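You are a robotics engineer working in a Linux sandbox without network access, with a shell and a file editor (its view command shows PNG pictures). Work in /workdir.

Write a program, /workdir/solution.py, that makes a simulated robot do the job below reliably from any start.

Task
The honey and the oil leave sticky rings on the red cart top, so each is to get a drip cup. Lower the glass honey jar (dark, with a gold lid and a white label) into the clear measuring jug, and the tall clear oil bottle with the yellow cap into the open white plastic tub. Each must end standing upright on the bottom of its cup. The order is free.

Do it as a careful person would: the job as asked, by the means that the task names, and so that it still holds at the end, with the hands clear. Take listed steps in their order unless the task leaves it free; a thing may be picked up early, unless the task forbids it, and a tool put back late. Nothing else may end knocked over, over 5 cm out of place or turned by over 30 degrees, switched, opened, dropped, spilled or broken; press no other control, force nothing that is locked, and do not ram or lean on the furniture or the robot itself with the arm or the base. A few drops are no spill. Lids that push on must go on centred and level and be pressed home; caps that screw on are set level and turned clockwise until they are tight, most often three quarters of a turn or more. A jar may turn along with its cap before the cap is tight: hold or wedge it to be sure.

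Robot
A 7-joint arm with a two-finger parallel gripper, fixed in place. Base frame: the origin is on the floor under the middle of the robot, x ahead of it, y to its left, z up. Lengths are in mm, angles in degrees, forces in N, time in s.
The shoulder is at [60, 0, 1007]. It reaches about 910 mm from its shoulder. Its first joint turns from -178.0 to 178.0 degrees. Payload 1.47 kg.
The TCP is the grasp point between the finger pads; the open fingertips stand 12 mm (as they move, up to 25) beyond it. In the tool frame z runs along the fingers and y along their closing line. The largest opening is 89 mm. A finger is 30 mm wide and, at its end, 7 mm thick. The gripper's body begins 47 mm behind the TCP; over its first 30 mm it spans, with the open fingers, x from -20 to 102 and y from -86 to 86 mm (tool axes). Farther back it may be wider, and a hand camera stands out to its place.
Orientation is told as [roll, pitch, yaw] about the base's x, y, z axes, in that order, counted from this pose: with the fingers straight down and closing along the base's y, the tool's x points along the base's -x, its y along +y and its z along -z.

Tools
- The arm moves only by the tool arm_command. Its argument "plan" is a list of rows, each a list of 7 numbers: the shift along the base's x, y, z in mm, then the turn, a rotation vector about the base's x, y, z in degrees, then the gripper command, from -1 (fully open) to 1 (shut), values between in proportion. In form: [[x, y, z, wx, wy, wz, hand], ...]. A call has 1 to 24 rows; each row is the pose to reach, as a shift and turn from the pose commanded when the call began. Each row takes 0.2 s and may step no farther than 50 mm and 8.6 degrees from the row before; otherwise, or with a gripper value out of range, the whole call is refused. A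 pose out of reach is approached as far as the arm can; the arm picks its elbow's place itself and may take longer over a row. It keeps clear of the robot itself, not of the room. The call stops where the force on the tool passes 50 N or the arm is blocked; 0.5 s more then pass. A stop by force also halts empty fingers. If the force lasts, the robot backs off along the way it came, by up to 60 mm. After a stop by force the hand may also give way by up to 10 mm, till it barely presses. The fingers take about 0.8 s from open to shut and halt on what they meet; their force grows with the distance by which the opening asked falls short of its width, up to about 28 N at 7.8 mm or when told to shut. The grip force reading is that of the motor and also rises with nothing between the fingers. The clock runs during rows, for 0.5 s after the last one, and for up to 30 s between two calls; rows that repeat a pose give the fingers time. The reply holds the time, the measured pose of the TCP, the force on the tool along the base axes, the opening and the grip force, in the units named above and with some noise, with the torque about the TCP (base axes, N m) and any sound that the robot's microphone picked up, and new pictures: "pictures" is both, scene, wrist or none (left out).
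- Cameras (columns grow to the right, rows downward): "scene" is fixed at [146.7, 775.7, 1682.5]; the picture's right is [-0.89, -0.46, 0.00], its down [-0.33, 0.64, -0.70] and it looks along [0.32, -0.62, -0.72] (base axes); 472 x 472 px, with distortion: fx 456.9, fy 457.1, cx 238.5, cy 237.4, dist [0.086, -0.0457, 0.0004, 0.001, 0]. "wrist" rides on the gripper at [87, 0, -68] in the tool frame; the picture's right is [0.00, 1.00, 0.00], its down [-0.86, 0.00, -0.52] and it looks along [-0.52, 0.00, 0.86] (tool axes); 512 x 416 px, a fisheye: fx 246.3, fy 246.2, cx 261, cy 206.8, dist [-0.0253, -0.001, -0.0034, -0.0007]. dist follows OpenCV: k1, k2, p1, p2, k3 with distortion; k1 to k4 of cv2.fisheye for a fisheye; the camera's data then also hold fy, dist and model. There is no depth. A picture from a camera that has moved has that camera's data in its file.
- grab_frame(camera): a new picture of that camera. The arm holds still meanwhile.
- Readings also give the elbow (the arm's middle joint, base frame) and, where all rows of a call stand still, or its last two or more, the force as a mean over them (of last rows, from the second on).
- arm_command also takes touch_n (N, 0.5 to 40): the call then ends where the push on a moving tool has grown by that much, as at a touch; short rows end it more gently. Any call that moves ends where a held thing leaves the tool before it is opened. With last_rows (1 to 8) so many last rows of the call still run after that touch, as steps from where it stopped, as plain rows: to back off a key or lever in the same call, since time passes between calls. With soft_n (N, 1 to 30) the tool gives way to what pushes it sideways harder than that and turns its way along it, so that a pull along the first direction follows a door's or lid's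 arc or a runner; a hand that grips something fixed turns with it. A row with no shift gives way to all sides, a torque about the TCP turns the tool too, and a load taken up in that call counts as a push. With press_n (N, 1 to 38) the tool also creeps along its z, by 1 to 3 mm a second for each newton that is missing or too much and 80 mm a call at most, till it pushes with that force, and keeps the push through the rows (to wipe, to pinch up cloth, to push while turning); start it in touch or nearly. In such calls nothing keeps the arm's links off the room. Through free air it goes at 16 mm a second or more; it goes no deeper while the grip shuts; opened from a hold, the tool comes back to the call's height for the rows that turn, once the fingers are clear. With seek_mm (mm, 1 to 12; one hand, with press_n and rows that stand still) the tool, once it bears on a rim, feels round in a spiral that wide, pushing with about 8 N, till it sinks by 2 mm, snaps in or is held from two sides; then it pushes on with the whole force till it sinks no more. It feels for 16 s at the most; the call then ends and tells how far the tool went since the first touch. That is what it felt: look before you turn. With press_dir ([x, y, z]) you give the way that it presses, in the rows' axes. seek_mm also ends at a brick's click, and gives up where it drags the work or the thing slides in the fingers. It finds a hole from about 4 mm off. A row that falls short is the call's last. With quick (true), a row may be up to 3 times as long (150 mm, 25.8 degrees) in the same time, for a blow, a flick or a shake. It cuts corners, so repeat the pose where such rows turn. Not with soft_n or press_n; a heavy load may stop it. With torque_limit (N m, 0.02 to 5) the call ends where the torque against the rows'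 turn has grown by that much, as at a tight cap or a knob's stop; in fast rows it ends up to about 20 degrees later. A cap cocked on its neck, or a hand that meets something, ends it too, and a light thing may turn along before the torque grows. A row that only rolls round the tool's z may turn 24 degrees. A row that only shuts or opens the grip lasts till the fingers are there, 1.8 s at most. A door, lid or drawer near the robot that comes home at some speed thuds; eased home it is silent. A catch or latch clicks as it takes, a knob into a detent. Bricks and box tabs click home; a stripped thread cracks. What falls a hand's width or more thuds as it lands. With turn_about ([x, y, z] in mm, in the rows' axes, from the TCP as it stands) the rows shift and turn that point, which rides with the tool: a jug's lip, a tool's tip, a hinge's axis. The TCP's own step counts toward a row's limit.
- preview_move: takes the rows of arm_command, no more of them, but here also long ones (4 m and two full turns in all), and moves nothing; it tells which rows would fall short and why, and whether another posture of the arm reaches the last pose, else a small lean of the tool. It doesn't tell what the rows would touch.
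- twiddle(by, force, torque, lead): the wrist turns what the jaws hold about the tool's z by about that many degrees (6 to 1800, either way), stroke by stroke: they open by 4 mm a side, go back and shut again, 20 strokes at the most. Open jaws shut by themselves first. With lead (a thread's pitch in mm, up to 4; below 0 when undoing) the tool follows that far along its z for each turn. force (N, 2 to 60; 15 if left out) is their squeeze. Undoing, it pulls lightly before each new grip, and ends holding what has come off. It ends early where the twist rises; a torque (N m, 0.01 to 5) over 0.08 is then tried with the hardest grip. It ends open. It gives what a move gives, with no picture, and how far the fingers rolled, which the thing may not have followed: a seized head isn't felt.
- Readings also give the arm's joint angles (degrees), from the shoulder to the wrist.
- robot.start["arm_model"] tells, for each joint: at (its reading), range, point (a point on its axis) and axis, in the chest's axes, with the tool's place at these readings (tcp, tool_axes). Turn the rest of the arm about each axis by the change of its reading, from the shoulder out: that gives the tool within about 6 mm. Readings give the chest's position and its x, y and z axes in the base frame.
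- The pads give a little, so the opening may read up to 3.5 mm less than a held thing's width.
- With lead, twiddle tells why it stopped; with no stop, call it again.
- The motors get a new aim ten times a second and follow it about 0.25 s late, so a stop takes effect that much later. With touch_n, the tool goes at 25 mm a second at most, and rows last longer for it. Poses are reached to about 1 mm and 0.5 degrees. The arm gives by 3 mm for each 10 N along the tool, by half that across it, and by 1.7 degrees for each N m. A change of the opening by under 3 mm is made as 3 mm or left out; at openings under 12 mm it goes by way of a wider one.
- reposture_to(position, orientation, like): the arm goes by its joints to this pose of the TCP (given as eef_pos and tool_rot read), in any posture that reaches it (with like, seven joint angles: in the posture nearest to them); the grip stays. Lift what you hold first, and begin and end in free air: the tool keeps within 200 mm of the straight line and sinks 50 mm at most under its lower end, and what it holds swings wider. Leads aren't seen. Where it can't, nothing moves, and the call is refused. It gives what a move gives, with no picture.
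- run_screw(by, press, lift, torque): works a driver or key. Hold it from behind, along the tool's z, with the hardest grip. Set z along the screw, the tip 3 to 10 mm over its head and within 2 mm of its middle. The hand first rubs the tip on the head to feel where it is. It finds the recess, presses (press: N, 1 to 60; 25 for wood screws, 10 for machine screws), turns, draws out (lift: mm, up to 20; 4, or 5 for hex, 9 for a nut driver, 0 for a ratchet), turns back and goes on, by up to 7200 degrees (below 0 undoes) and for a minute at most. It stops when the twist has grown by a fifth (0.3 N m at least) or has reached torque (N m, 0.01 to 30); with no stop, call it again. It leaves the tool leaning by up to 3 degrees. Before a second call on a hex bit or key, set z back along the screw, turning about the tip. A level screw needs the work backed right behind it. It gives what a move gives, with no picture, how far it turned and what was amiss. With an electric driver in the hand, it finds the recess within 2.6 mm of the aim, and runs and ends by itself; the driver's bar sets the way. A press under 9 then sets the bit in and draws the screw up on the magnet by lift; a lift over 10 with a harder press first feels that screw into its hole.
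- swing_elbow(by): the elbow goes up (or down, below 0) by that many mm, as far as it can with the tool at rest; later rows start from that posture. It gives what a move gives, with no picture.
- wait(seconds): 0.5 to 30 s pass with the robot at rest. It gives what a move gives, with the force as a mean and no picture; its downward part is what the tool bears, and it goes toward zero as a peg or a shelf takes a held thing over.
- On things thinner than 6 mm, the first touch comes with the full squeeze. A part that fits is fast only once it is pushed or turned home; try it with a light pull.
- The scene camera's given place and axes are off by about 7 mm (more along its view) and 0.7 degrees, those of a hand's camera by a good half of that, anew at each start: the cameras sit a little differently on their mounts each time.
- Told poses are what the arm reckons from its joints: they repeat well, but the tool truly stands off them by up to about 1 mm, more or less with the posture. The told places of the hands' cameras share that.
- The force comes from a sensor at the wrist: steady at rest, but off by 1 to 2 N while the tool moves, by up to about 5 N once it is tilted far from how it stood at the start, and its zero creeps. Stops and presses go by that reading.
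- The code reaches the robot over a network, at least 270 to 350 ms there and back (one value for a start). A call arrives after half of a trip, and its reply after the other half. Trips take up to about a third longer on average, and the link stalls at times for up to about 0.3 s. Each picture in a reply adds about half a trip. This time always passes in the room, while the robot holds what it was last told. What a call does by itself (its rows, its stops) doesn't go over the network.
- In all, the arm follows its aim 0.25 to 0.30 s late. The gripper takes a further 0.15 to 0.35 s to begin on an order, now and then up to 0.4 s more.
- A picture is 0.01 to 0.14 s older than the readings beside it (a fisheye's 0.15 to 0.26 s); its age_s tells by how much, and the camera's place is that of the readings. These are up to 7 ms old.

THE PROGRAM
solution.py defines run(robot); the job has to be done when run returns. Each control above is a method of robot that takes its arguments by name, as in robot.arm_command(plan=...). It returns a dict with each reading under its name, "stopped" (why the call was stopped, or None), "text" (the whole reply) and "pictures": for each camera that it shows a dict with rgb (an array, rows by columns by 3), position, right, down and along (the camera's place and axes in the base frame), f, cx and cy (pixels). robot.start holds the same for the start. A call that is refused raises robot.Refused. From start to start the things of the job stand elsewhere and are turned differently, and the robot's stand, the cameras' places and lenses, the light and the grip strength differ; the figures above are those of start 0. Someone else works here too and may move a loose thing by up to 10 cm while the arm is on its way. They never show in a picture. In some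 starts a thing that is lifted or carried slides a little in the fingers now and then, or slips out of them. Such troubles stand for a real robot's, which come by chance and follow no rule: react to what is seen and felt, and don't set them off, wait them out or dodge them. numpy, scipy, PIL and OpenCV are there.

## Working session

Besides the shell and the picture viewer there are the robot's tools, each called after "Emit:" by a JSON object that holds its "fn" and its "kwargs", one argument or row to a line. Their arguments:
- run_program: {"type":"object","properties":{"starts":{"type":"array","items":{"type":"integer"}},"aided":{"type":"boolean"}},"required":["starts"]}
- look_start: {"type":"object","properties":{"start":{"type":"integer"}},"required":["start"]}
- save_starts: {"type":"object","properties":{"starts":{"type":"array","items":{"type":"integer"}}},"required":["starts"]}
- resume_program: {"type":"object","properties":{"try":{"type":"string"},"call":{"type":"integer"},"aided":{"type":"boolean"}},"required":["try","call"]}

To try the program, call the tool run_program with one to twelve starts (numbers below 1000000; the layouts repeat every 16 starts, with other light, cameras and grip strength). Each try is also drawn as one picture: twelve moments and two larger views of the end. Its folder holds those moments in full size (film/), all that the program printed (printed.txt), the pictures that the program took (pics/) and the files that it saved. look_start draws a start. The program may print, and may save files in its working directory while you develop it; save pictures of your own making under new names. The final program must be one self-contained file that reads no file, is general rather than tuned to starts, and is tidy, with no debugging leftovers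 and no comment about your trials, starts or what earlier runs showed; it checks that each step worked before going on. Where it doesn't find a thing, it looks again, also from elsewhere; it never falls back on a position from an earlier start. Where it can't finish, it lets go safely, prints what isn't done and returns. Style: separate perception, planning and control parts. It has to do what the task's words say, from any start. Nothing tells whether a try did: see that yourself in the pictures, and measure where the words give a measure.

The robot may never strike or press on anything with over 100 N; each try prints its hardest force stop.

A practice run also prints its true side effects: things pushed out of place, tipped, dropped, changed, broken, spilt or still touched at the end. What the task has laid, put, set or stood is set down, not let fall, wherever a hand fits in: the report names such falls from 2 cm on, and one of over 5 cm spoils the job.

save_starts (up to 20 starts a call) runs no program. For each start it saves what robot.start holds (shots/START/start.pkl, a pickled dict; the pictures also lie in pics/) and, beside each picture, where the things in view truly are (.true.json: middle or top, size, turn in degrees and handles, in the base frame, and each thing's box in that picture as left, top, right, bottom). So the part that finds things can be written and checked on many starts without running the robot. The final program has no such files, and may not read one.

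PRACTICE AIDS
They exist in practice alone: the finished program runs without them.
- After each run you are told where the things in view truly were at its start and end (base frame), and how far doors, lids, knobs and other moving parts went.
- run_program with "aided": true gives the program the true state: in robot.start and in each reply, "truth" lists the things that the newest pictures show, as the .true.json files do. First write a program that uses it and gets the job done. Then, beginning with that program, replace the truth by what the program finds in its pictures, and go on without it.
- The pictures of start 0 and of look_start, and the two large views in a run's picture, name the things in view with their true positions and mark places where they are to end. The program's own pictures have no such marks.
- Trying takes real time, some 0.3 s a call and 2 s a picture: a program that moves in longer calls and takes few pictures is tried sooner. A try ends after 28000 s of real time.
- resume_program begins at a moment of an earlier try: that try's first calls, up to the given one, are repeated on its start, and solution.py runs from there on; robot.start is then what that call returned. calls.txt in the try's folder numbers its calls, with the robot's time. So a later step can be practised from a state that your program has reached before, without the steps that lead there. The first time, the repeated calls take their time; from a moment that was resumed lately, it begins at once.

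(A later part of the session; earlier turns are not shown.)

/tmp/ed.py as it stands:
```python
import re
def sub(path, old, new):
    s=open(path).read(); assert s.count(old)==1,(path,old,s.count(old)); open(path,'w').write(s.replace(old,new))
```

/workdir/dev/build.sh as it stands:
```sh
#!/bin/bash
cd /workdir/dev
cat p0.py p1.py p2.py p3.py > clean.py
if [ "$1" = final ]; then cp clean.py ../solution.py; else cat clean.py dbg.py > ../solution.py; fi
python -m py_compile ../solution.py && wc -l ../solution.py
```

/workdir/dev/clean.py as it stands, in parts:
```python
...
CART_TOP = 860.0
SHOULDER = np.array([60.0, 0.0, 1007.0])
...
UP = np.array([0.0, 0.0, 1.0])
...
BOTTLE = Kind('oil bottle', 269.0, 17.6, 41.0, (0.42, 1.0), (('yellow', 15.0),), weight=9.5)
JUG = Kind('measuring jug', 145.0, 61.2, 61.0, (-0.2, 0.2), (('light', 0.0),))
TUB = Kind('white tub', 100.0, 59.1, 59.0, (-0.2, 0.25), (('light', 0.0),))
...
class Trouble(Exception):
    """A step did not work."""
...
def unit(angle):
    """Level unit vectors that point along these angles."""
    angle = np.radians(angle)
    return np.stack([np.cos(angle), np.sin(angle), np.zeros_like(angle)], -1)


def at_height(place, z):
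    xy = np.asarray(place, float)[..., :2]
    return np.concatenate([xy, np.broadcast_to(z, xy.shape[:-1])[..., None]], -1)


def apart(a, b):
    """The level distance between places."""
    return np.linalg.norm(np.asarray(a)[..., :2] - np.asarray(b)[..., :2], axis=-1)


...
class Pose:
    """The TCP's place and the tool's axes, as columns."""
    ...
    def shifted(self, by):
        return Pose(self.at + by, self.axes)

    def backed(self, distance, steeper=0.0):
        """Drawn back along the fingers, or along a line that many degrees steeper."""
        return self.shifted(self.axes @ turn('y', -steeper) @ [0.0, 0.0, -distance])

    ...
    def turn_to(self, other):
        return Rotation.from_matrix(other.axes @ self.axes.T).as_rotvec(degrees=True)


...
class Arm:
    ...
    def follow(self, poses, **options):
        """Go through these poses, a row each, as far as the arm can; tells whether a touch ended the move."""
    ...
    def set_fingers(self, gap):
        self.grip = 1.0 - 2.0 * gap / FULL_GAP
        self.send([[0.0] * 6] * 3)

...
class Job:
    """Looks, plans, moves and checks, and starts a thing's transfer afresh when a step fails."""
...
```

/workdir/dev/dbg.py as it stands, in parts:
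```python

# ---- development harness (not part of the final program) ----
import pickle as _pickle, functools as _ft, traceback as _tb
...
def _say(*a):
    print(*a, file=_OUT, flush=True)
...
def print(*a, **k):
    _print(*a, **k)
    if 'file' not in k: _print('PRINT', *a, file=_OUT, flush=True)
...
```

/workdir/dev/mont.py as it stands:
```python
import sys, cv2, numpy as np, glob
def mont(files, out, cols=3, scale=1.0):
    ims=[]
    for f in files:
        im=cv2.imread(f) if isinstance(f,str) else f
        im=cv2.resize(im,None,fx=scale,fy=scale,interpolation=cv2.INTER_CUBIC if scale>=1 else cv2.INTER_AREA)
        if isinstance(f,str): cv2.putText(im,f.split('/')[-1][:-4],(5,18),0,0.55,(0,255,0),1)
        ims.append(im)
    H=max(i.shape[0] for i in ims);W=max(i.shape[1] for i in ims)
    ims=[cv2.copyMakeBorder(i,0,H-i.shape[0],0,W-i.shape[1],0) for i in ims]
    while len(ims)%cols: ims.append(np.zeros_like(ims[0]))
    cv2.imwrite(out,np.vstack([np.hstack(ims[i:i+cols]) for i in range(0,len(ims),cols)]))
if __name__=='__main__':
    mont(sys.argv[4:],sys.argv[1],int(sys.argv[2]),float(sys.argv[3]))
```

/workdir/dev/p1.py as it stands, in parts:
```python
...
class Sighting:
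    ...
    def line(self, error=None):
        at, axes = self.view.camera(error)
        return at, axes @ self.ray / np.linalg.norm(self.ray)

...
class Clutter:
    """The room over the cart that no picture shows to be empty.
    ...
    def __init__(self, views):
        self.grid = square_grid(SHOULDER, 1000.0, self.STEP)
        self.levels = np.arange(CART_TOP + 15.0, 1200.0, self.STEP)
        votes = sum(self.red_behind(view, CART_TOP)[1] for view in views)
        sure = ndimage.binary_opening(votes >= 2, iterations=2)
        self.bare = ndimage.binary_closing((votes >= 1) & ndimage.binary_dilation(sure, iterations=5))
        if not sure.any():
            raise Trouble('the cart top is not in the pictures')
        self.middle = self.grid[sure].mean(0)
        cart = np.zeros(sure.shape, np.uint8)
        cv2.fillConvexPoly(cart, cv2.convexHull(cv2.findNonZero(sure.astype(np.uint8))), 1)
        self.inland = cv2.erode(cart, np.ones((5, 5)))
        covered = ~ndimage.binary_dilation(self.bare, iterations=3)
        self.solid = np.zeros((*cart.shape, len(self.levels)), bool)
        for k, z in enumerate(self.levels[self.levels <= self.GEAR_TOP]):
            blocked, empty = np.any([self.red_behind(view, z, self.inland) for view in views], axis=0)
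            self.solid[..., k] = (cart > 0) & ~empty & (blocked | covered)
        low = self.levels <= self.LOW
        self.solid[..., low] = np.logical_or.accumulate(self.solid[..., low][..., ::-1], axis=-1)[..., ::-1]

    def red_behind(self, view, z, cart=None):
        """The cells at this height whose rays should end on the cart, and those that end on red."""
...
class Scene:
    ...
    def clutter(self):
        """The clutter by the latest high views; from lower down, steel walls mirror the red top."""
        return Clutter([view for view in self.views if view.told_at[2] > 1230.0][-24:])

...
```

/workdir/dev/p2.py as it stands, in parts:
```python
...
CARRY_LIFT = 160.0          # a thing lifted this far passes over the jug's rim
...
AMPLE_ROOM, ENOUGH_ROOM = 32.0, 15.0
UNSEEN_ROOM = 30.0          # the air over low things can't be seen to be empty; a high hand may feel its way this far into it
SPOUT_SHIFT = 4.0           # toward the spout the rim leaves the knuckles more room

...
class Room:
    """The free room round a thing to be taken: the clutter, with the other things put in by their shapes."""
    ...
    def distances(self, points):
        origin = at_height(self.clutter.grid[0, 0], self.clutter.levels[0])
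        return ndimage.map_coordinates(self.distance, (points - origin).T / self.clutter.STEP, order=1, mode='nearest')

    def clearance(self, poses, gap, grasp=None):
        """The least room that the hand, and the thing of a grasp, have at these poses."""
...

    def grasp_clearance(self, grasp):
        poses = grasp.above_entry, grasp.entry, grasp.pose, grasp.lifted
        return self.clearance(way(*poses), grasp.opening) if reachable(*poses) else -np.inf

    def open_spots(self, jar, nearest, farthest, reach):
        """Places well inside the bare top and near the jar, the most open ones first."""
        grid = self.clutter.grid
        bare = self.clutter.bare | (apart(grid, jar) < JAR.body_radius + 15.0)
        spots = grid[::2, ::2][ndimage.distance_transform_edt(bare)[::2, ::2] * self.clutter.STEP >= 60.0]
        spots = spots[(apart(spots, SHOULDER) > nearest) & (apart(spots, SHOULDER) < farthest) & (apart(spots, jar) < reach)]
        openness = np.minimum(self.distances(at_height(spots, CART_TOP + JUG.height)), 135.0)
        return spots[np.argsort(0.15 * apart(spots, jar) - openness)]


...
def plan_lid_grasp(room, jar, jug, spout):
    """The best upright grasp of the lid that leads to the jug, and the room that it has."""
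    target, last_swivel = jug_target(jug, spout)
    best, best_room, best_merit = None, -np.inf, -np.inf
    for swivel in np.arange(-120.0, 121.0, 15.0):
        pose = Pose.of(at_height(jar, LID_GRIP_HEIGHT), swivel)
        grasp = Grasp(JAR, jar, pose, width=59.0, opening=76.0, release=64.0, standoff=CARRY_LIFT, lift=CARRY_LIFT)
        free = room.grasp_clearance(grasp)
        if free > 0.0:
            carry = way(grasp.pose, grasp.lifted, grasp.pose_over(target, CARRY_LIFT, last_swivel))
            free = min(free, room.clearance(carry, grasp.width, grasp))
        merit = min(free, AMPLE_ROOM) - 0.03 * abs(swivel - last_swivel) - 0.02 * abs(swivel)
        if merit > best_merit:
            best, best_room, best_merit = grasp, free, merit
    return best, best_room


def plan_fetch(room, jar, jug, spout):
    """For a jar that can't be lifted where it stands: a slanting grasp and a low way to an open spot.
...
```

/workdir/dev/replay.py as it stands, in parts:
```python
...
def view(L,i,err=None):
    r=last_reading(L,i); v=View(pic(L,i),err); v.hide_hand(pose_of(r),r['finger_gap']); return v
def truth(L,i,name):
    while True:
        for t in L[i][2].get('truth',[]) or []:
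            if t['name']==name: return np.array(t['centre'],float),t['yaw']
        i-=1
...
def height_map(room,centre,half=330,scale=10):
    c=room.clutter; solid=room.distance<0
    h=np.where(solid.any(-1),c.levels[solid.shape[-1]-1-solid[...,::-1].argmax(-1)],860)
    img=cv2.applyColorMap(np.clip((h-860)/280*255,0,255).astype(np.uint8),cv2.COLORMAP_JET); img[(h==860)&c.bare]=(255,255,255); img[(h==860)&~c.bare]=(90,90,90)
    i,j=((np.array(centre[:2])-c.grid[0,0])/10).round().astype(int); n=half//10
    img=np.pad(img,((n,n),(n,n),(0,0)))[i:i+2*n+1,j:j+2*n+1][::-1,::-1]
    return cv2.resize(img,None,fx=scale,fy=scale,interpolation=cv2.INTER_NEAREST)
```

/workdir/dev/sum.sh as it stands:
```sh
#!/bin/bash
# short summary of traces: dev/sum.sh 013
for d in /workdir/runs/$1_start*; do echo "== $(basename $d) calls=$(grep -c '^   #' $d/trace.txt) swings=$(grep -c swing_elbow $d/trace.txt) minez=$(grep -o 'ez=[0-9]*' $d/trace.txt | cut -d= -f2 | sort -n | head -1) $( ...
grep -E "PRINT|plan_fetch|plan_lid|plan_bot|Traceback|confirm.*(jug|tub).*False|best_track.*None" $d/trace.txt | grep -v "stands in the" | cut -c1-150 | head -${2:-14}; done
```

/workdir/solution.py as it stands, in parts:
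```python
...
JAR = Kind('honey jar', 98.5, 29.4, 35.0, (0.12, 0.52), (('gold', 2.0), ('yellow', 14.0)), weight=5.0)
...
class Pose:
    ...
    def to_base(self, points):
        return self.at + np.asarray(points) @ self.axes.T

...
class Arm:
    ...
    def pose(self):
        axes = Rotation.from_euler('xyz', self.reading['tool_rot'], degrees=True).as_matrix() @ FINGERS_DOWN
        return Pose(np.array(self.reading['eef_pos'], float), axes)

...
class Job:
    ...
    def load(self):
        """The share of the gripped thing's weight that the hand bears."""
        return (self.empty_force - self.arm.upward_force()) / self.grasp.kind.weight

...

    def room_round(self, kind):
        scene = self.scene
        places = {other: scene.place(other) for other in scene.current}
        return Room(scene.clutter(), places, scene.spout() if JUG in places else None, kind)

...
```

```bash
cd /workdir
python - <<'E'
import pickle
s=pickle.load(open('/workdir/shots/0/start.pkl','rb'))
m=s['arm_model']; print([j['range'] for j in m['joints']] if 'joints' in m else m)
E
python - <<'E'
import sys; sys.path.insert(0,'/tmp')
from ed import sub
sub('dev/p1.py', """        self.inland = cv2.erode(cart, np.ones((5, 5)))
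""", """        self.from_edge = ndimage.distance_transform_edt(cart) * self.STEP
        inland = cv2.erode(cart, np.ones((5, 5)))
""")
sub('dev/p1.py', "self.red_behind(view, z, self.inland)", "self.red_behind(view, z, inland)")
sub('dev/p2.py', """    def grasp_clearance(self, grasp):
""", """    def fall_room(self, pose):
        \"\"\"How far from the cart's edge the jar would lie if it left the fingers and fell over to either side.\"\"\"
        lying = pose.to_base([[0.0, side * FALL_LENGTH, 0.0] for side in (-1.0, 1.0)])
        cells = (lying[:, :2] - self.clutter.grid[0, 0]).T / self.clutter.STEP
        return ndimage.map_coordinates(self.clutter.from_edge, cells, order=1).min() - JAR.body_radius

    def grasp_clearance(self, grasp):
""")
sub('dev/p2.py', """SPOUT_SHIFT = 4.0 """, """FALL_LENGTH = 100.0
SPOUT_SHIFT = 4.0 """)
sub('dev/p2.py', "np.arange(-120.0, 121.0, 15.0)", "np.arange(-135.0, 136.0, 15.0)")
sub('dev/p2.py', """            free = min(free, room.clearance(carry, grasp.width, grasp))
        merit""", """            free = min(free, room.clearance(carry, grasp.width, grasp), max(room.fall_room(pose), 0.0))
        merit""")
E
dev/build.sh; for d in runs/01[45]_start*; do ls $d/calls.pkl >/dev/null; done; cp runs/015_start131/solution.py /tmp/s15.py; cp runs/014_start114/solution.py /tmp/s14.py; python - <<'E'
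for n in ('14','15'):
    s=open(f'/tmp/s{n}.py').read(); s=s[:s.index('# ---- development harness')]; open(f'/workdir/dev/clean0{n}.py','w').write(s)
    print('room_round' in s, [l for l in s.splitlines() if 'Clutter(' in l or 'Room(' in l])
E
```

```text
{'at': [81.51, -15.16, 3.96, 75.92, 1.12, 119.19, -94.17], 'range': [[-175.0, 175.0], [-116.0, 118.0], [-175.0, 175.0], [-3.0, 181.0], [-175.0, 175.0], [-95.0, 178.0], [-175.0, 175.0]], 'point': [[60.0, 0.0, 0.0], [60.0, 0.0, 0.0], [48.7, -75.8, 282.8], [52.6, -25.3, 296.5], [69.6, 235.4, 531.2], [69.6, 235.4, 531.2], [75.1, 311.2, 434.2]], 'axis': [[0.0, 0.0, 1.0], [-0.989, 0.1476, 0.0], [-0.0386, -0.2586, 0.9652], [-0.9965, 0.0814, -0.0181], [0.0623, 0.8707, 0.4878], [-0.9974, 0.0718, -0.001], [0.001, 0.0, -1.0]], 'slides': [False, False, False, False, False, False, False], 'tcp': [75.3, 311.2, 284.4], 'tool_axes': [[-1.0, -0.0009, -0.001], [-0.0009, 1.0, 0.0], [0.001, 0.0, -1.0]]}
1224 ../solution.py
False ['        room = Room(Clutter(scene.views[-20:]), {kind: scene.place(kind) for kind in scene.current}, spout)']
False ['        room = Room(Clutter(scene.views[-20:]), {kind: scene.place(kind) for kind in scene.current}, spout)']
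```

```bash
cd /workdir/dev; cat >> replay.py <<'E'
def first_room(d,taken=JAR):
    L=load(d); n=next(i for i,(a,k,r) in enumerate(L) if r.get('finger_gap',89)<80 or (r.get('eef_pos') and r['eef_pos'][2]<1150))
    vs=[view(L,i) for i in range(1,n) if L[i][0]=='grab_frame']
    jug,yaw=truth(L,n,'measuring jug'); spout=(yaw+180)%360
    places={JAR:truth(L,n,'honey jar')[0][:2],JUG:jug[:2]+12.5*unit(spout)[:2],TUB:truth(L,n,'water tub')[0][:2],BOTTLE:truth(L,n,'sunflower oil bottle')[0][:2]}
    return Room(Clutter(vs),places,spout,taken),places,spout
LAYOUT_RUNS='014_start128 014_start129 014_start114 015_start131 014_start132 014_start133 015_start134 015_start135 015_start136 014_start137 015_start138 014_start27 015_start140 015_start141 014_start126 015_start143'.split()
E
cat > t23.py <<'E'
from replay import *
import time
ims=[]
for k,d in enumerate(LAYOUT_RUNS):
    r,P,sp=first_room(d); jar=P[JAR]; t=time.time()
    g,free=plan_lid_grasp(r,jar,P[JUG],sp)
    edge=r.fall_room(Pose(at_height(jar,0.),np.zeros((3,3))))+35
    s=f'L{k} edge{edge:.0f} gear{r.distances(at_height(jar,940.)[None])[0]:.0f} free {free:.0f}'+(f' sw{g.pose.swivel:.0f} fall{r.fall_room(g.pose):.0f}' if g else '')
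    spot=jar
    if free<ENOUGH_ROOM:
        f,pl,ff=plan_fetch(r,jar,P[JUG],sp); spot=pl[-1]; g,f2=plan_lid_grasp(r,spot,P[JUG],sp)
        s+=f' FETCH {ff:.0f} by {apart(spot,jar):.0f} r{apart(spot,SHOULDER):.0f} sw{g.pose.swivel:.0f} fall{r.fall_room(g.pose):.0f} gear{r.distances(at_height(spot,940.)[None])[0]:.0f}'
    print(s,f'{time.time()-t:.1f}s',flush=True)
    im=height_map(r,jar,250,6); px=lambda x:(int(153-(x[1]-jar[1])*.6),int(153-(x[0]-jar[0])*.6))
    cv2.circle(im,px(jar),21,(0,0,0),1); cv2.circle(im,px(spot),21,(255,0,255),1); cv2.line(im,px(g.pose.to_base([0,-130,0])),px(g.pose.to_base([0,130,0])),(255,0,255),1); ims.append(im)
cv2.imwrite('/workdir/w/t20.png',np.vstack([np.hstack(ims[i:i+4]) for i in range(0,16,4)]))
E
python t23.py
```

```text
L0 edge168 gear82 free -5 sw-135 fall123 FETCH 26 by 97 r502 sw-135 fall35 gear130 0.6s
L1 edge126 gear95 free 27 sw-105 fall39 0.1s
L2 edge44 gear172 free 9 sw60 fall9 FETCH 29 by 43 r539 sw-120 fall29 gear145 0.7s
L3 edge158 gear58 free -inf FETCH 30 by 98 r543 sw-120 fall35 gear134 0.7s
L4 edge183 gear58 free -inf FETCH 3 by 174 r523 sw45 fall24 gear134 0.7s
L5 edge146 gear93 free 4 sw-120 fall84 FETCH 30 by 68 r442 sw-135 fall34 gear144 0.7s
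L6 edge179 gear86 free 11 sw-135 fall127 FETCH 30 by 77 r480 sw-120 fall41 gear136 0.6s
L7 edge55 gear179 free 10 sw45 fall10 FETCH 30 by 31 r480 sw-135 fall32 gear150 0.7s
L8 edge69 gear139 free 30 sw-120 fall33 0.1s
L9 edge57 gear151 free 20 sw60 fall20 0.1s
L10 edge57 gear164 free -inf FETCH 30 by 64 r569 sw-120 fall34 gear137 0.7s
L11 edge150 gear103 free -inf FETCH 30 by 174 r564 sw60 fall31 gear153 0.7s
L12 edge126 gear91 free 24 sw-105 fall51 0.1s
L13 edge101 gear135 free 30 sw-120 fall52 0.1s
L14 edge183 gear74 free -inf FETCH 29 by 127 r539 sw-120 fall29 gear138 0.8s
L15 edge175 gear72 free 1 sw-120 fall109 FETCH 30 by 69 r460 sw-120 fall50 gear139 0.7s
```

View /workdir/w/t20.png

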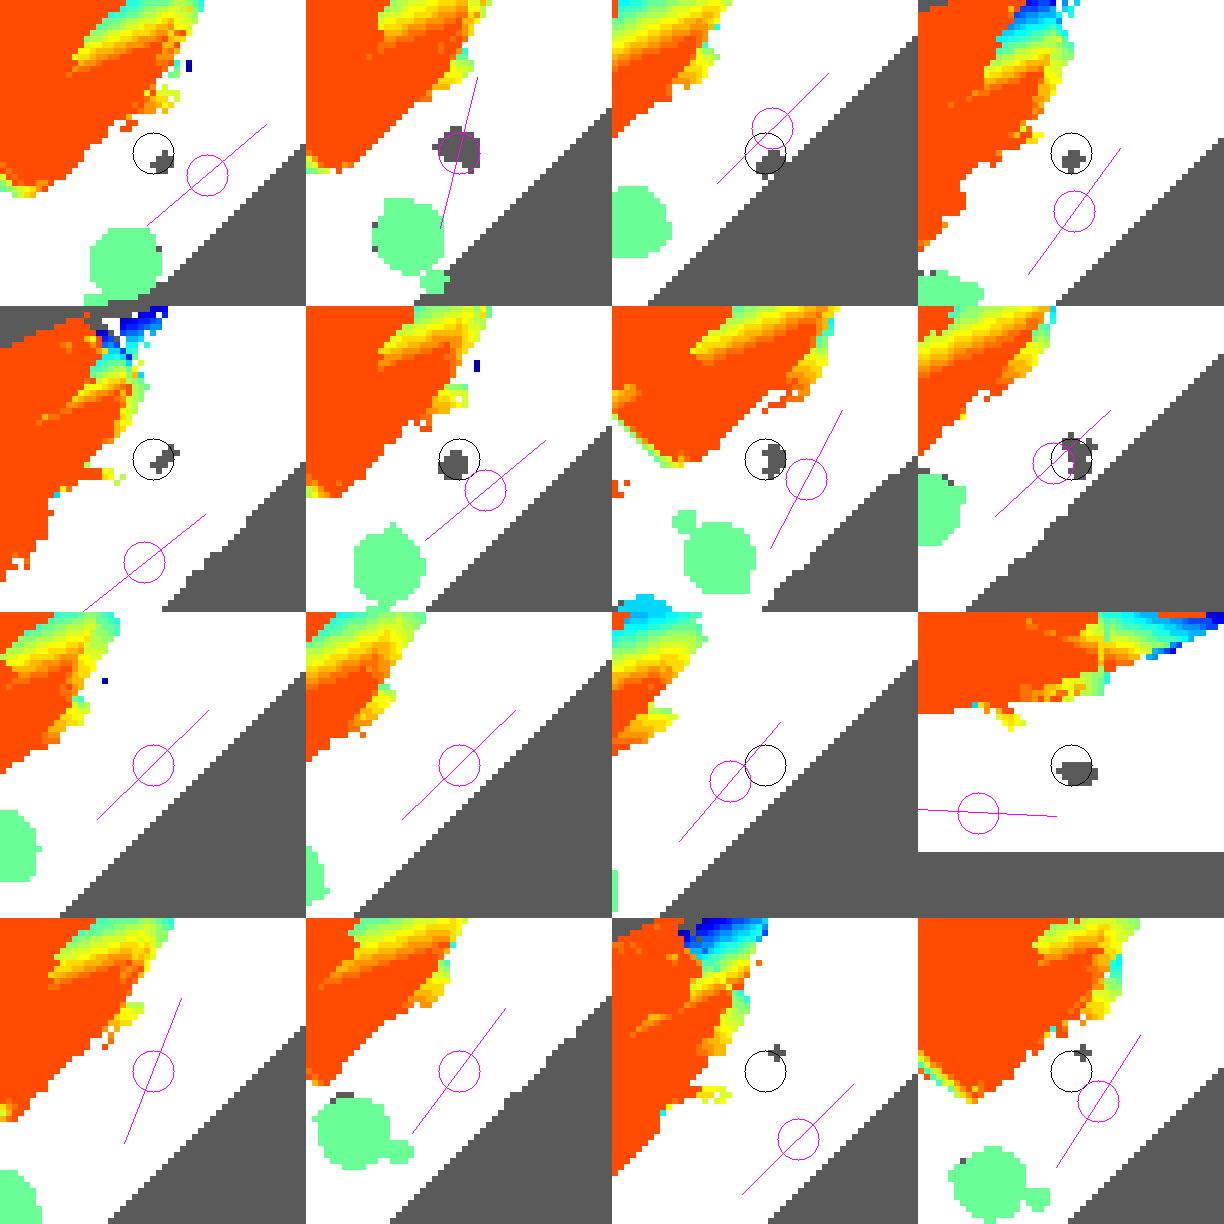

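```bash
cd /workdir/dev; grep -h plan_fetch ../runs/014_start132/trace.txt; sed -i 's/self.clutter.STEP >= 60.0\]/self.clutter.STEP >= 80.0]/' p2.py; ./build.sh; python t23.py | cut -c1-110
cat > x_topple.py <<'E'

# ---- lay the jar on its side at the first lid lift(s) (development only) ----
_hoist = Job.hoist; _left = [N_TOPPLES]
def _hoist2(self, goal):
    g = self.grasp
    if g.kind != JAR or g.lift != CARRY_LIFT or not _left[0]: return _hoist(self, goal)
    _left[0] -= 1; arm = self.arm; start = arm.pose
    side = (1.0, -1.0)[(_left[0] + int(abs(start.at[0]))) % 2]
    d = side * start.axes[:, 1]; axis = np.cross(UP, d)
    pivot = at_height(g.place, CART_TOP + 18.0) + 35.0 * d; poses = []
    for s in np.linspace(0, 1, 12)[1:]:
        R = Rotation.from_rotvec(axis * 52.0 * s, degrees=True).as_matrix()
        poses.append(Pose(pivot + R @ (start.at - pivot) - 15.0 * s * UP, R @ start.axes))
    try: arm.follow(poses)
    except Trouble as e: _say('topple', e)
    arm.set_fingers(89.0); p = arm.pose
    arm.follow([p.backed(b) for b in (10, 20, 30)] + [p.backed(30).shifted(h * UP) for h in (20, 50, 80)]); p = arm.pose
    rv = p.turn_to(start)
    arm.follow([Pose(p.at + s * (start.at + 70 * UP - p.at), Rotation.from_rotvec(rv * s, degrees=True).as_matrix() @ p.axes) for s in np.linspace(0, 1, 10)[1:]])
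    _say('TOPPLED toward', np.degrees(np.arctan2(d[1], d[0])))
    raise Trouble('toppled on purpose')
Job.hoist = _hoist2
E
cat > topple.sh <<'E'
#!/bin/bash
cd /workdir/dev; ./build.sh; (cat clean.py dbg.py; echo "N_TOPPLES=$1"; cat x_topple.py) > ../solution.py
E
chmod +x topple.sh; ./topple.sh 1
```

```text
<< plan_fetch (Grasp([753.5 -75. ] sw=60 lean=45) ([580. -60.]) 13.9)
1224 ../solution.py
L0 edge168 gear82 free -5 sw-135 fall123 FETCH 26 by 79 r500 sw-120 fall35 gear115 0.6s
L1 edge126 gear95 free 27 sw-105 fall39 0.1s
L2 edge44 gear172 free 9 sw60 fall9 FETCH 30 by 34 r510 sw-120 fall37 gear139 0.7s
L3 edge158 gear58 free -inf FETCH 30 by 98 r543 sw-120 fall35 gear134 0.7s
L4 edge183 gear58 free -inf FETCH 3 by 200 r500 sw-135 fall46 gear145 0.7s
L5 edge146 gear93 free 4 sw-120 fall84 FETCH 30 by 57 r440 sw-120 fall36 gear130 0.6s
L6 edge179 gear86 free 11 sw-135 fall127 FETCH 30 by 77 r480 sw-120 fall41 gear136 0.7s
L7 edge55 gear179 free 10 sw45 fall10 FETCH 30 by 32 r500 sw-135 fall46 gear157 0.7s
L8 edge69 gear139 free 30 sw-120 fall33 0.1s
L9 edge57 gear151 free 20 sw60 fall20 0.1s
L10 edge57 gear164 free -inf FETCH 30 by 136 r522 sw-120 fall39 gear144 0.7s
L11 edge150 gear103 free -inf FETCH 30 by 184 r556 sw-120 fall55 gear143 0.7s
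L12 edge126 gear91 free 24 sw-105 fall51 0.1s
L13 edge101 gear135 free 30 sw-120 fall52 0.1s
L14 edge183 gear74 free -inf FETCH 30 by 100 r553 sw-120 fall53 gear112 0.7s
L15 edge175 gear72 free 1 sw-120 fall109 FETCH 30 by 69 r460 sw-120 fall50 gear139 0.7s
1224 ../solution.py
```

Emit:
{"fn": "run_program", "kwargs": {
  "starts": [176,177,179,180,181,182],
  "aided": true
}}

```text
start 176: the program ran to its end; ended at 395 s after 194 calls; force stops 0; side effects: none; picture: runs/026_start176/film.png
truly, at the start (base frame, mm): honey jar middle [597.0, 50.0, 908.0], turned -99.0 degrees; measuring jug middle [405.0, 105.0, 932.0], turned 145.0 degrees; sunflower oil bottle middle [457.0, 594.0, 993.0], turned -123.0 degrees; water tub middle [400.0, 371.0, 910.0], turned -144.0 degrees; yellow oil cap middle [457.0, 594.0, 1122.0], turned -123.0 degrees
truly, at the end (base frame, mm): honey jar middle [421.0, 96.0, 912.0], turned 69.0 degrees; measuring jug middle [405.0, 105.0, 932.0], turned 145.0 degrees; sunflower oil bottle middle [400.0, 372.0, 997.0], turned -102.0 degrees; water tub middle [400.0, 371.0, 910.0], turned -144.0 degrees; yellow oil cap middle [400.0, 372.0, 1125.0], turned -102.0 degrees; lid middle [421.0, 96.0, 956.0], turned 69.0 degrees
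truly, parts that move: thermostat dial turns from 0 (shut) to 240 (open) degrees: 0 at the start, 0 to 0 on the way, 0 at the end; griddle power switch turns from -14 (shut) to 14 (open) degrees: -14 at the start, -14 to -14 on the way, -14 at the end
Starting afresh with the honey jar: the arm stopped in row 7: the arm was blocked (arm near the robot's body); the commanded pose is now the measured one.
Starting afresh with the honey jar: toppled on purpose.
The honey jar stands in the measuring jug.
The oil bottle stands in the white tub.

start 177: the program ran to its end; ended at 292 s after 141 calls; force stops 1, the hardest at 61 N; side effects: jug was pushed out of place; picture: runs/026_start177/film.png
truly, at the start (base frame, mm): honey jar middle [517.0, 11.0, 908.0], turned 7.0 degrees; measuring jug middle [369.0, 85.0, 932.0], turned -151.0 degrees; sunflower oil bottle middle [355.0, 545.0, 993.0], turned 10.0 degrees; water tub middle [300.0, 352.0, 910.0], turned -41.0 degrees; yellow oil cap middle [355.0, 545.0, 1122.0], turned 10.0 degrees; paper tray middle [531.0, 465.0, 981.0], turned -41.0 degrees; paper tray middle [531.0, 465.0, 979.0], turned -41.0 degrees; paper tray middle [531.0, 465.0, 977.0], turned -41.0 degrees; paper tray middle [531.0, 465.0, 975.0], turned -41.0 degrees; paper tray middle [531.0, 465.0, 973.0], turned -41.0 degrees; paper tray middle [531.0, 465.0, 971.0], turned -41.0 degrees
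truly, at the end (base frame, mm): measuring jug middle [319.0, 103.0, 932.0], turned -148.0 degrees; sunflower oil bottle middle [300.0, 351.0, 997.0], turned 66.0 degrees; water tub middle [301.0, 352.0, 910.0], turned -41.0 degrees; yellow oil cap middle [300.0, 351.0, 1125.0], turned 66.0 degrees; lid middle [335.0, 114.0, 956.0], turned 49.0 degrees
truly, parts that move: thermostat dial turns from 0 (shut) to 240 (open) degrees: 0 at the start, 0 to 0 on the way, 0 at the end; griddle power switch turns from -14 (shut) to 14 (open) degrees: -14 at the start, -14 to -14 on the way, -14 at the end
Starting afresh with the honey jar: toppled on purpose.
The honey jar stands in the measuring jug.
The oil bottle stands in the white tub.

start 179: the program ran to its end; ended at 525 s after 283 calls; force stops 0; side effects: honey tipped; picture: runs/026_start179/film.png
truly, at the start (base frame, mm): honey jar middle [698.0, -54.0, 908.0], turned -155.0 degrees; measuring jug middle [434.0, 176.0, 932.0], turned 119.0 degrees; sunflower oil bottle middle [439.0, 502.0, 993.0], turned 36.0 degrees; water tub middle [291.0, 335.0, 910.0], turned -6.0 degrees; yellow oil cap middle [439.0, 502.0, 1122.0], turned 36.0 degrees
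truly, at the end (base frame, mm): honey jar middle [517.0, 3.0, 895.0], turned -125.0 degrees; measuring jug middle [423.0, 185.0, 932.0], turned 116.0 degrees; sunflower oil bottle middle [291.0, 335.0, 997.0], turned 86.0 degrees; water tub middle [291.0, 335.0, 910.0], turned -7.0 degrees; yellow oil cap middle [291.0, 335.0, 1125.0], turned 86.0 degrees
truly, parts that move: griddle power switch turns from -14 (shut) to 14 (open) degrees: -14 at the start, -14 to -14 on the way, -14 at the end; thermostat dial turns from 0 (shut) to 240 (open) degrees: 0 at the start, 0 to 0 on the way, 0 at the end
Starting afresh with the honey jar: toppled on purpose.
Leaving the honey jar: the honey jar was not found.
Starting afresh with the oil bottle: the oil bottle does not hang freely in the hand.
Starting afresh with the oil bottle: the oil bottle does not hang freely in the hand.
Not done: the honey jar does not stand in the measuring jug.
The oil bottle stands in the white tub.

start 180: the program ran to its end; ended at 359 s after 192 calls; force stops 0; side effects: honey tipped; picture: runs/026_start180/film.png
truly, at the start (base frame, mm): honey jar middle [753.0, -74.0, 908.0], turned 48.0 degrees; measuring jug middle [357.0, 171.0, 932.0], turned -131.0 degrees; sunflower oil bottle middle [409.0, 452.0, 993.0], turned -92.0 degrees; water tub middle [261.0, 347.0, 910.0], turned -165.0 degrees; yellow oil cap middle [409.0, 452.0, 1122.0], turned -92.0 degrees; paper tray middle [602.0, 465.0, 981.0], turned -41.0 degrees; paper tray middle [602.0, 465.0, 979.0], turned -41.0 degrees; paper tray middle [602.0, 465.0, 975.0], turned -41.0 degrees; paper tray middle [602.0, 465.0, 973.0], turned -41.0 degrees; paper tray middle [602.0, 465.0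, 971.0], turned -41.0 degrees; ladle middle [730.0, 137.0, 1046.0], turned -95.0 degrees; paper tray pack middle [602.0, 465.0, 940.0], turned -41.0 degrees; paper tray pack middle [602.0, 465.0, 887.0], turned -41.0 degrees
truly, at the end (base frame, mm): honey jar middle [505.0, 32.0, 895.0], turned 42.0 degrees; measuring jug middle [347.0, 181.0, 932.0], turned -130.0 degrees; sunflower oil bottle middle [261.0, 347.0, 997.0], turned 6.0 degrees; water tub middle [261.0, 347.0, 910.0], turned -165.0 degrees; yellow oil cap middle [261.0, 347.0, 1125.0], turned 6.0 degrees
truly, parts that move: griddle power switch turns from -14 (shut) to 14 (open) degrees: -14 at the start, -14 to -14 on the way, -14 at the end; thermostat dial turns from 0 (shut) to 240 (open) degrees: 0 at the start, 0 to 0 on the way, 0 at the end
Starting afresh with the honey jar: toppled on purpose.
Leaving the honey jar: the honey jar was not found.
Not done: the honey jar does not stand in the measuring jug.
The oil bottle stands in the white tub.

start 181: the program ran to its end; ended at 382 s after 178 calls; force stops 0; side effects: none; picture: runs/026_start181/film.png
truly, at the start (base frame, mm): honey jar middle [552.0, 4.0, 908.0], turned -155.0 degrees; measuring jug middle [357.0, 121.0, 932.0], turned 169.0 degrees; sunflower oil bottle middle [355.0, 487.0, 993.0], turned 12.0 degrees; water tub middle [221.0, 292.0, 910.0], turned 74.0 degrees; yellow oil cap middle [355.0, 487.0, 1122.0], turned 12.0 degrees
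truly, at the end (base frame, mm): honey jar middle [376.0, 120.0, 912.0], turned 41.0 degrees; measuring jug middle [357.0, 121.0, 932.0], turned 169.0 degrees; sunflower oil bottle middle [220.0, 293.0, 997.0], turned 92.0 degrees; water tub middle [221.0, 292.0, 910.0], turned 74.0 degrees; yellow oil cap middle [220.0, 293.0, 1125.0], turned 92.0 degrees
truly, parts that move: thermostat dial turns from 0 (shut) to 240 (open) degrees: 0 at the start, 0 to 0 on the way, 0 at the end; griddle power switch turns from -14 (shut) to 14 (open) degrees: -14 at the start, -14 to -14 on the way, -14 at the end
Starting afresh with the honey jar: toppled on purpose.
The honey jar stands in the measuring jug.
The oil bottle stands in the white tub.

start 182: the program ran to its end; ended at 178 s after 94 calls; force stops 0; side effects: none; picture: runs/026_start182/film.png
truly, at the start (base frame, mm): honey jar middle [574.0, 89.0, 908.0], turned -3.0 degrees; measuring jug middle [414.0, 175.0, 932.0], turned 42.0 degrees; sunflower oil bottle middle [437.0, 526.0, 993.0], turned -146.0 degrees; water tub middle [283.0, 290.0, 910.0], turned -117.0 degrees; lid middle [574.0, 89.0, 952.0], turned -3.0 degrees
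truly, at the end (base frame, mm): honey jar middle [547.0, 19.0, 908.0], turned -12.0 degrees; measuring jug middle [414.0, 175.0, 932.0], turned 42.0 degrees; sunflower oil bottle middle [437.0, 526.0, 993.0], turned -146.0 degrees; water tub middle [283.0, 290.0, 910.0], turned -117.0 degrees; lid middle [547.0, 19.0, 952.0], turned -12.0 degrees; thermostat dial middle [701.0, 87.0, 933.0], turned to 0.0 degrees (shut 0.0, open 240.0); griddle power switch middle [788.0, 11.0, 934.0], turned to -14.0 degrees (shut -14.0, open 14.0); ladle middle [730.0, 137.0, 1046.0], turned -95.0 degrees; crepe griddle middle [863.0, 249.0, 942.0], turned -45.0 degrees
truly, parts that move: thermostat dial turns from 0 (shut) to 240 (open) degrees: 0 at the start, 0 to 0 on the way, 0 at the end; griddle power switch turns from -14 (shut) to 14 (open) degrees: -14 at the start, -14 to -14 on the way, -14 at the end
Starting afresh with the honey jar: toppled on purpose.
While getting clear: a move was refused: row 1 steps farther than a row can; nothing moved.
While getting clear: a move was refused: row 1 steps farther than a row can; nothing moved.
While getting clear: a move was refused: row 1 steps farther than a row can; nothing moved.
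Giving up: the hand could not get clear.
Not done: the honey jar does not stand in the measuring jug.
Not done: the oil bottle does not stand in the white tub.
```

```bash
cd /workdir; dev/sum.sh 026 8 | grep -v best_track; grep -h -A3 TOPPLED runs/026*/trace.txt | grep TOPP; for d in runs/026*; do grep "TRUTH jar" $d/trace.txt | tail -2; done
```

```text
== 026_start176 calls=195 swings=4 minez=1114  t=394.8
<< plan_lid_grasp  [597.   50.3] [416.3  97.7] 324.0 -> (Grasp([597.   50.3] sw=-120 lean=0) -1.8) 
<< plan_fetch (Grasp([597.   50.3] sw=60 lean=55) ([620. -80.]) 22.7)
<< plan_lid_grasp  [620.7 -79.9] [416.2  98.3] 324.0 -> (Grasp([620.7 -79.9] sw=-120 lean=0) 30.0) 
PRINT Starting afresh with the honey jar: the arm stopped in row 7: the arm was blocked (arm near the robot's body); the commanded pose is now the mea
<< plan_lid_grasp  [620.8 -80.1] [416.4  98.2] 324.0 -> (Grasp([620.8 -80.1] sw=-120 lean=0) 30.0) 
PRINT Starting afresh with the honey jar: toppled on purpose.
<< plan_lid_grasp  [622.3 -80.5] [416.3  98.4] 324.0 -> (Grasp([622.3 -80.5] sw=-120 lean=0) 30.0) 
<< plan_bottle_grasp  [457.  593.8] -> (Grasp([457.  593.8] sw=0 lean=70) -21.3) 
== 026_start177 calls=142 swings=1 minez=1090  t=291.3
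<< plan_lid_grasp  [516.3  10.6] [381.1  93. ] 28.0 -> (Grasp([516.3  10.6] sw=-105 lean=0) 26.4) 
PRINT Starting afresh with the honey jar: toppled on purpose.
<< confirm  measuring jug  -> False [381.7  92.6] last [382.4  93.1] q=0.79 d=0.92 n=8
<< confirm  measuring jug  -> False [381.7  92.6] last [382.4  93.1] q=0.79 d=0.92 n=8
<< confirm  measuring jug  -> False [381.7  92.6] last [382.4  93.1] q=0.79 d=0.92 n=8
<< plan_lid_grasp  [499.3  33. ] [331.5 111. ] 32.0 -> (Grasp([499.3  33. ] sw=-105 lean=0) 30.0) 
<< plan_bottle_grasp  [355.6 545.8] -> (Grasp([355.6 545.8] sw=-0 lean=70) 22.5) 
<< plan_bottle_grasp  [300.  351.9] -> (Grasp([300.  351.9] sw=61 lean=70) 32.0) 
== 026_start179 calls=284 swings=8 minez=1101  t=524.3
<< plan_lid_grasp  [698.8 -53.1] [441.1 163.7] 298.0 -> (None -inf) 
<< plan_fetch (Grasp([698.8 -53.1] sw=45 lean=55) ([580. -40.]) 28.4)
<< plan_lid_grasp  [579.7 -40.5] [440.8 163.6] 298.0 -> (Grasp([579.7 -40.5] sw=60 lean=0) 28.9) 
PRINT Starting afresh with the honey jar: toppled on purpose.
== 026_start180 calls=193 swings=7 minez=1083  t=359.0
<< plan_lid_grasp  [754.5 -75.6] [368.1 181.1] 50.0 -> (None -inf) 
<< plan_fetch (Grasp([754.5 -75.6] sw=60 lean=55) ([560. -20.]) 14.0)
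<< plan_lid_grasp  [560.7 -21.1] [367.5 180.8] 50.0 -> (Grasp([560.7 -21.1] sw=45 lean=0) 30.0) 
PRINT Starting afresh with the honey jar: toppled on purpose.
== 026_start181 calls=179 swings=3 minez=1084  t=381.4
<< plan_lid_grasp  [551.2   2.7] [370.6 117.9] 348.0 -> (Grasp([551.2   2.7] sw=-120 lean=0) 14.4) 
<< plan_fetch (Grasp([551.2   2.7] sw=45 lean=55) ([500. -20.]) 30.0)
<< plan_lid_grasp  [500.1 -19.2] [371.1 118.7] 348.0 -> (Grasp([500.1 -19.2] sw=-120 lean=0) 30.0) 
PRINT Starting afresh with the honey jar: toppled on purpose.
<< plan_lid_grasp  [501.8 -21.5] [371.3 119.4] 348.0 -> (Grasp([501.8 -21.5] sw=-120 lean=0) 30.0) 
<< plan_bottle_grasp  [355.1 487.7] -> (Grasp([355.1 487.7] sw=-0 lean=70) 12.0) 
<< plan_bottle_grasp  [220.8 293.1] -> (Grasp([220.8 293.1] sw=76 lean=70) 32.0) 
== 026_start182 calls=92 swings=1 minez=1060  t=177.8
<< plan_lid_grasp  [573.7  87.6] [402.3 164.6] 222.0 -> (Grasp([573.7  87.6] sw=-120 lean=0) 4.2) 
<< plan_fetch (Grasp([573.7  87.6] sw=45 lean=55) ([540.  20.]) 30.0)
<< plan_lid_grasp  [539.7  20.2] [402.1 164.7] 222.0 -> (Grasp([539.7  20.2] sw=-120 lean=0) 30.0) 
PRINT Starting afresh with the honey jar: toppled on purpose.
PRINT While getting clear: a move was refused: row 1 steps farther than a row can; nothing moved.
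PRINT While getting clear: a move was refused: row 1 steps farther than a row can; nothing moved.
PRINT While getting clear: a move was refused: row 1 steps farther than a row can; nothing moved.
PRINT Giving up: the hand could not get clear.
TOPPLED toward -38.0
TOPPLED toward 166.4
TOPPLED toward 145.40017453301382
TOPPLED toward 132.6
TOPPLED toward -32.49965093450404
TOPPLED toward -27.6998254669862
      TRUTH jar [421.0, 96.0, 936.0, 70.0] [70.0, 70.0, 96.0]
      TRUTH jar [420.0, 96.0, 912.0, 69.0] [70.0, 70.0, 96.0]
      TRUTH jar [334.0, 114.0, 937.0, 49.0] [70.0, 70.0, 96.0]
      TRUTH jar [335.0, 114.0, 912.0, 49.0] [70.0, 70.0, 96.0]
      TRUTH jar [531.0, -5.0, 913.0, -142.0] [70.0, 70.0, 96.0]
      TRUTH jar [517.0, 3.0, 895.0, -125.0] [70.0, 70.0, 96.0]
      TRUTH jar [518.0, 23.0, 914.0, 46.0] [70.0, 70.0, 96.0]
      TRUTH jar [505.0, 32.0, 895.0, 42.0] [70.0, 70.0, 96.0]
      TRUTH jar [375.0, 120.0, 937.0, 41.0] [70.0, 70.0, 96.0]
      TRUTH jar [375.0, 120.0, 912.0, 41.0] [70.0, 70.0, 96.0]
      TRUTH jar [573.0, 5.0, 926.0, -8.0] [70.0, 70.0, 96.0]
      TRUTH jar [547.0, 19.0, 908.0, -12.0] [70.0, 70.0, 96.0]
```

```bash
cd /workdir; n=$(grep -n "near the robot" runs/026_start176/trace.txt | head -1 | cut -d: -f1); sed -n "$((n-7)),$((n+3))p;$((n+28)),$((n+40))p" runs/026_start176/trace.txt | grep -v confirm | cut -c1-170; for s in 177 179 180; do echo $s; grep -B1 -A2 "TRUTH jug" runs/026_start$s/trace.txt | tail -n +4 | cut -c1-130 | head -7; grep -n -E "TRUTH jug|TOPPLED" runs/026_start$s/trace.txt | cut -c1-60; done
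```

```text
   #73 grab_frame {'camera': 'wrist'}
<< locate -> None 
<< plan_lid_grasp  [620.7 -79.9] [416.2  98.3] 324.0 -> (Grasp([620.7 -79.9] sw=-120 lean=0) 30.0) 
>> pick  Grasp([620.7 -79.9] sw=-120 lean=0)
   #74 arm_command n=24 t=132.8 p=[377.4, -8.3, 1193.0] F=[-1.5, 0.3, 0.6] gap=88.9 q=[130, 51, -156, 121, 26, 87, -17] ez=1227 stopped in row 7: the arm was blocked (arm
PRINT Starting afresh with the honey jar: the arm stopped in row 7: the arm was blocked (arm near the robot's body); the commanded pose is now the measured one.
>> recover 
   #75 wait n=0 t=135.1 p=[377.3, -8.2, 1193.3] F=[-1.3, 0.3, 0.2] gap=88.9 q=[130, 52, -156, 121, 26, 87, -17] ez=1227 
>> pick  Grasp([620.8 -80.1] sw=-120 lean=0)
   #88 arm_command n=24 t=157.6 p=[612.9, -77.9, 1130.1] F=[-0.4, -0.6, 0.1] gap=88.9 q=[34, 40, -79, 60, 40, 106, 95] ez=1226 
   #89 arm_command n=3 t=159.1 p=[621.0, -79.6, 1128.9] F=[-0.6, -0.1, 0.0] gap=88.9 q=[32, 40, -78, 58, 42, 106, 100] ez=1223 
   #90 swing_elbow n=0 t=160.9 p=[620.6, -79.7, 1128.7] F=[-0.5, 0.1, -0.1] gap=88.9 q=[14, 25, -33, 61, 14, 98, 113] ez=1254 
   #91 arm_command n=3 t=162.8 p=[620.7, -79.5, 1128.6] F=[-0.3, 0.1, 0.1] gap=76.0 q=[14, 25, -34, 61, 14, 98, 113] ez=1254 
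   #92 grab_frame {'camera': 'wrist'}
   #93 arm_command n=20 t=168.3 p=[620.9, -79.9, 1033.0] F=[-0.6, -0.3, 0.1] gap=76.0 q=[18, 20, -33, 83, 11, 80, 113] ez=1266 
   #94 grab_frame {'camera': 'wrist'}
   #95 arm_command n=13 t=172.4 p=[621.0, -80.1, 967.5] F=[-0.1, -0.5, 0.2] gap=76.0 q=[19, 22, -32, 93, 12, 70, 112] ez=1263 
   #96 grab_frame {'camera': 'wrist'}
177
      TRUTH tub [300.0, 352.0, 910.0, -41.0] [116.0, 113.0, 100.0]
--
      TRUTH jar [492.0, 32.0, 964.0, 11.0] [70.0, 70.0, 96.0]
      TRUTH jug [326.0, 100.0, 932.0, -145.0] [173.0, 120.0, 145.0]
   #45 arm_command n=11 t=81.1 p=[454.3, 36.0, 1012.5] F=[-0.7, -1.6, -5.1] gap=59.1 q=[9, -40, -2, 159, -24, 26, 129] ez=1265 sto
topple the arm stopped in row 10: the force on the tool passed its limit at 61 N (the readings are from after the stop); the comma
      TRUTH jar [499.0, 34.0, 908.0, 6.0] [70.0, 70.0, 96.0]
2:      TRUTH jug [369.0, 85.0, 932.0, -151.0] [173.0, 120.0
73:      TRUTH jug [326.0, 100.0, 932.0, -145.0] [173.0, 120
77:      TRUTH jug [321.0, 102.0, 932.0, -147.0] [173.0, 120
79:      TRUTH jug [319.0, 103.0, 932.0, -148.0] [173.0, 120
82:TOPPLED toward 166.4
179
      TRUTH tub [291.0, 335.0, 910.0, -6.0] [116.0, 113.0, 100.0]
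--
      TRUTH jar [537.0, -11.0, 920.0, -145.0] [70.0, 70.0, 96.0]
      TRUTH jug [428.0, 181.0, 932.0, 119.0] [173.0, 120.0, 145.0]
   #87 arm_command n=11 t=165.7 p=[499.0, 16.5, 958.4] F=[2.6, -0.6, -2.1] gap=58.9 q=[30, -20, -15, 151, -82, 41, 22] ez=1299 
      TRUTH jar [531.0, -5.0, 913.0, -142.0] [70.0, 70.0, 96.0]
--
2:      TRUTH jug [434.0, 176.0, 932.0, 119.0] [173.0, 120.0
140:      TRUTH jug [428.0, 181.0, 932.0, 119.0] [173.0, 120
145:      TRUTH jug [423.0, 185.0, 932.0, 116.0] [173.0, 120
148:TOPPLED toward 145.40017453301382
180
      TRUTH tub [261.0, 347.0, 910.0, -165.0] [116.0, 113.0, 100.0]
--
      TRUTH jar [527.0, 17.0, 921.0, 47.0] [70.0, 70.0, 96.0]
      TRUTH jug [355.0, 174.0, 932.0, -131.0] [173.0, 120.0, 145.0]
   #86 arm_command n=11 t=165.6 p=[495.5, 51.6, 960.3] F=[1.8, -2.7, 3.7] gap=59.2 q=[57, -14, -29, 142, -70, 61, 29] ez=1302 
      TRUTH jar [518.0, 23.0, 914.0, 46.0] [70.0, 70.0, 96.0]
      TRUTH jug [353.0, 176.0, 932.0, -130.0] [173.0, 120.0, 145.0]
2:      TRUTH jug [357.0, 171.0, 932.0, -131.0] [173.0, 120.
141:      TRUTH jug [355.0, 174.0, 932.0, -131.0] [173.0, 12
144:      TRUTH jug [353.0, 176.0, 932.0, -130.0] [173.0, 12
147:      TRUTH jug [347.0, 181.0, 932.0, -130.0] [173.0, 12
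150:TOPPLED toward 132.6
```

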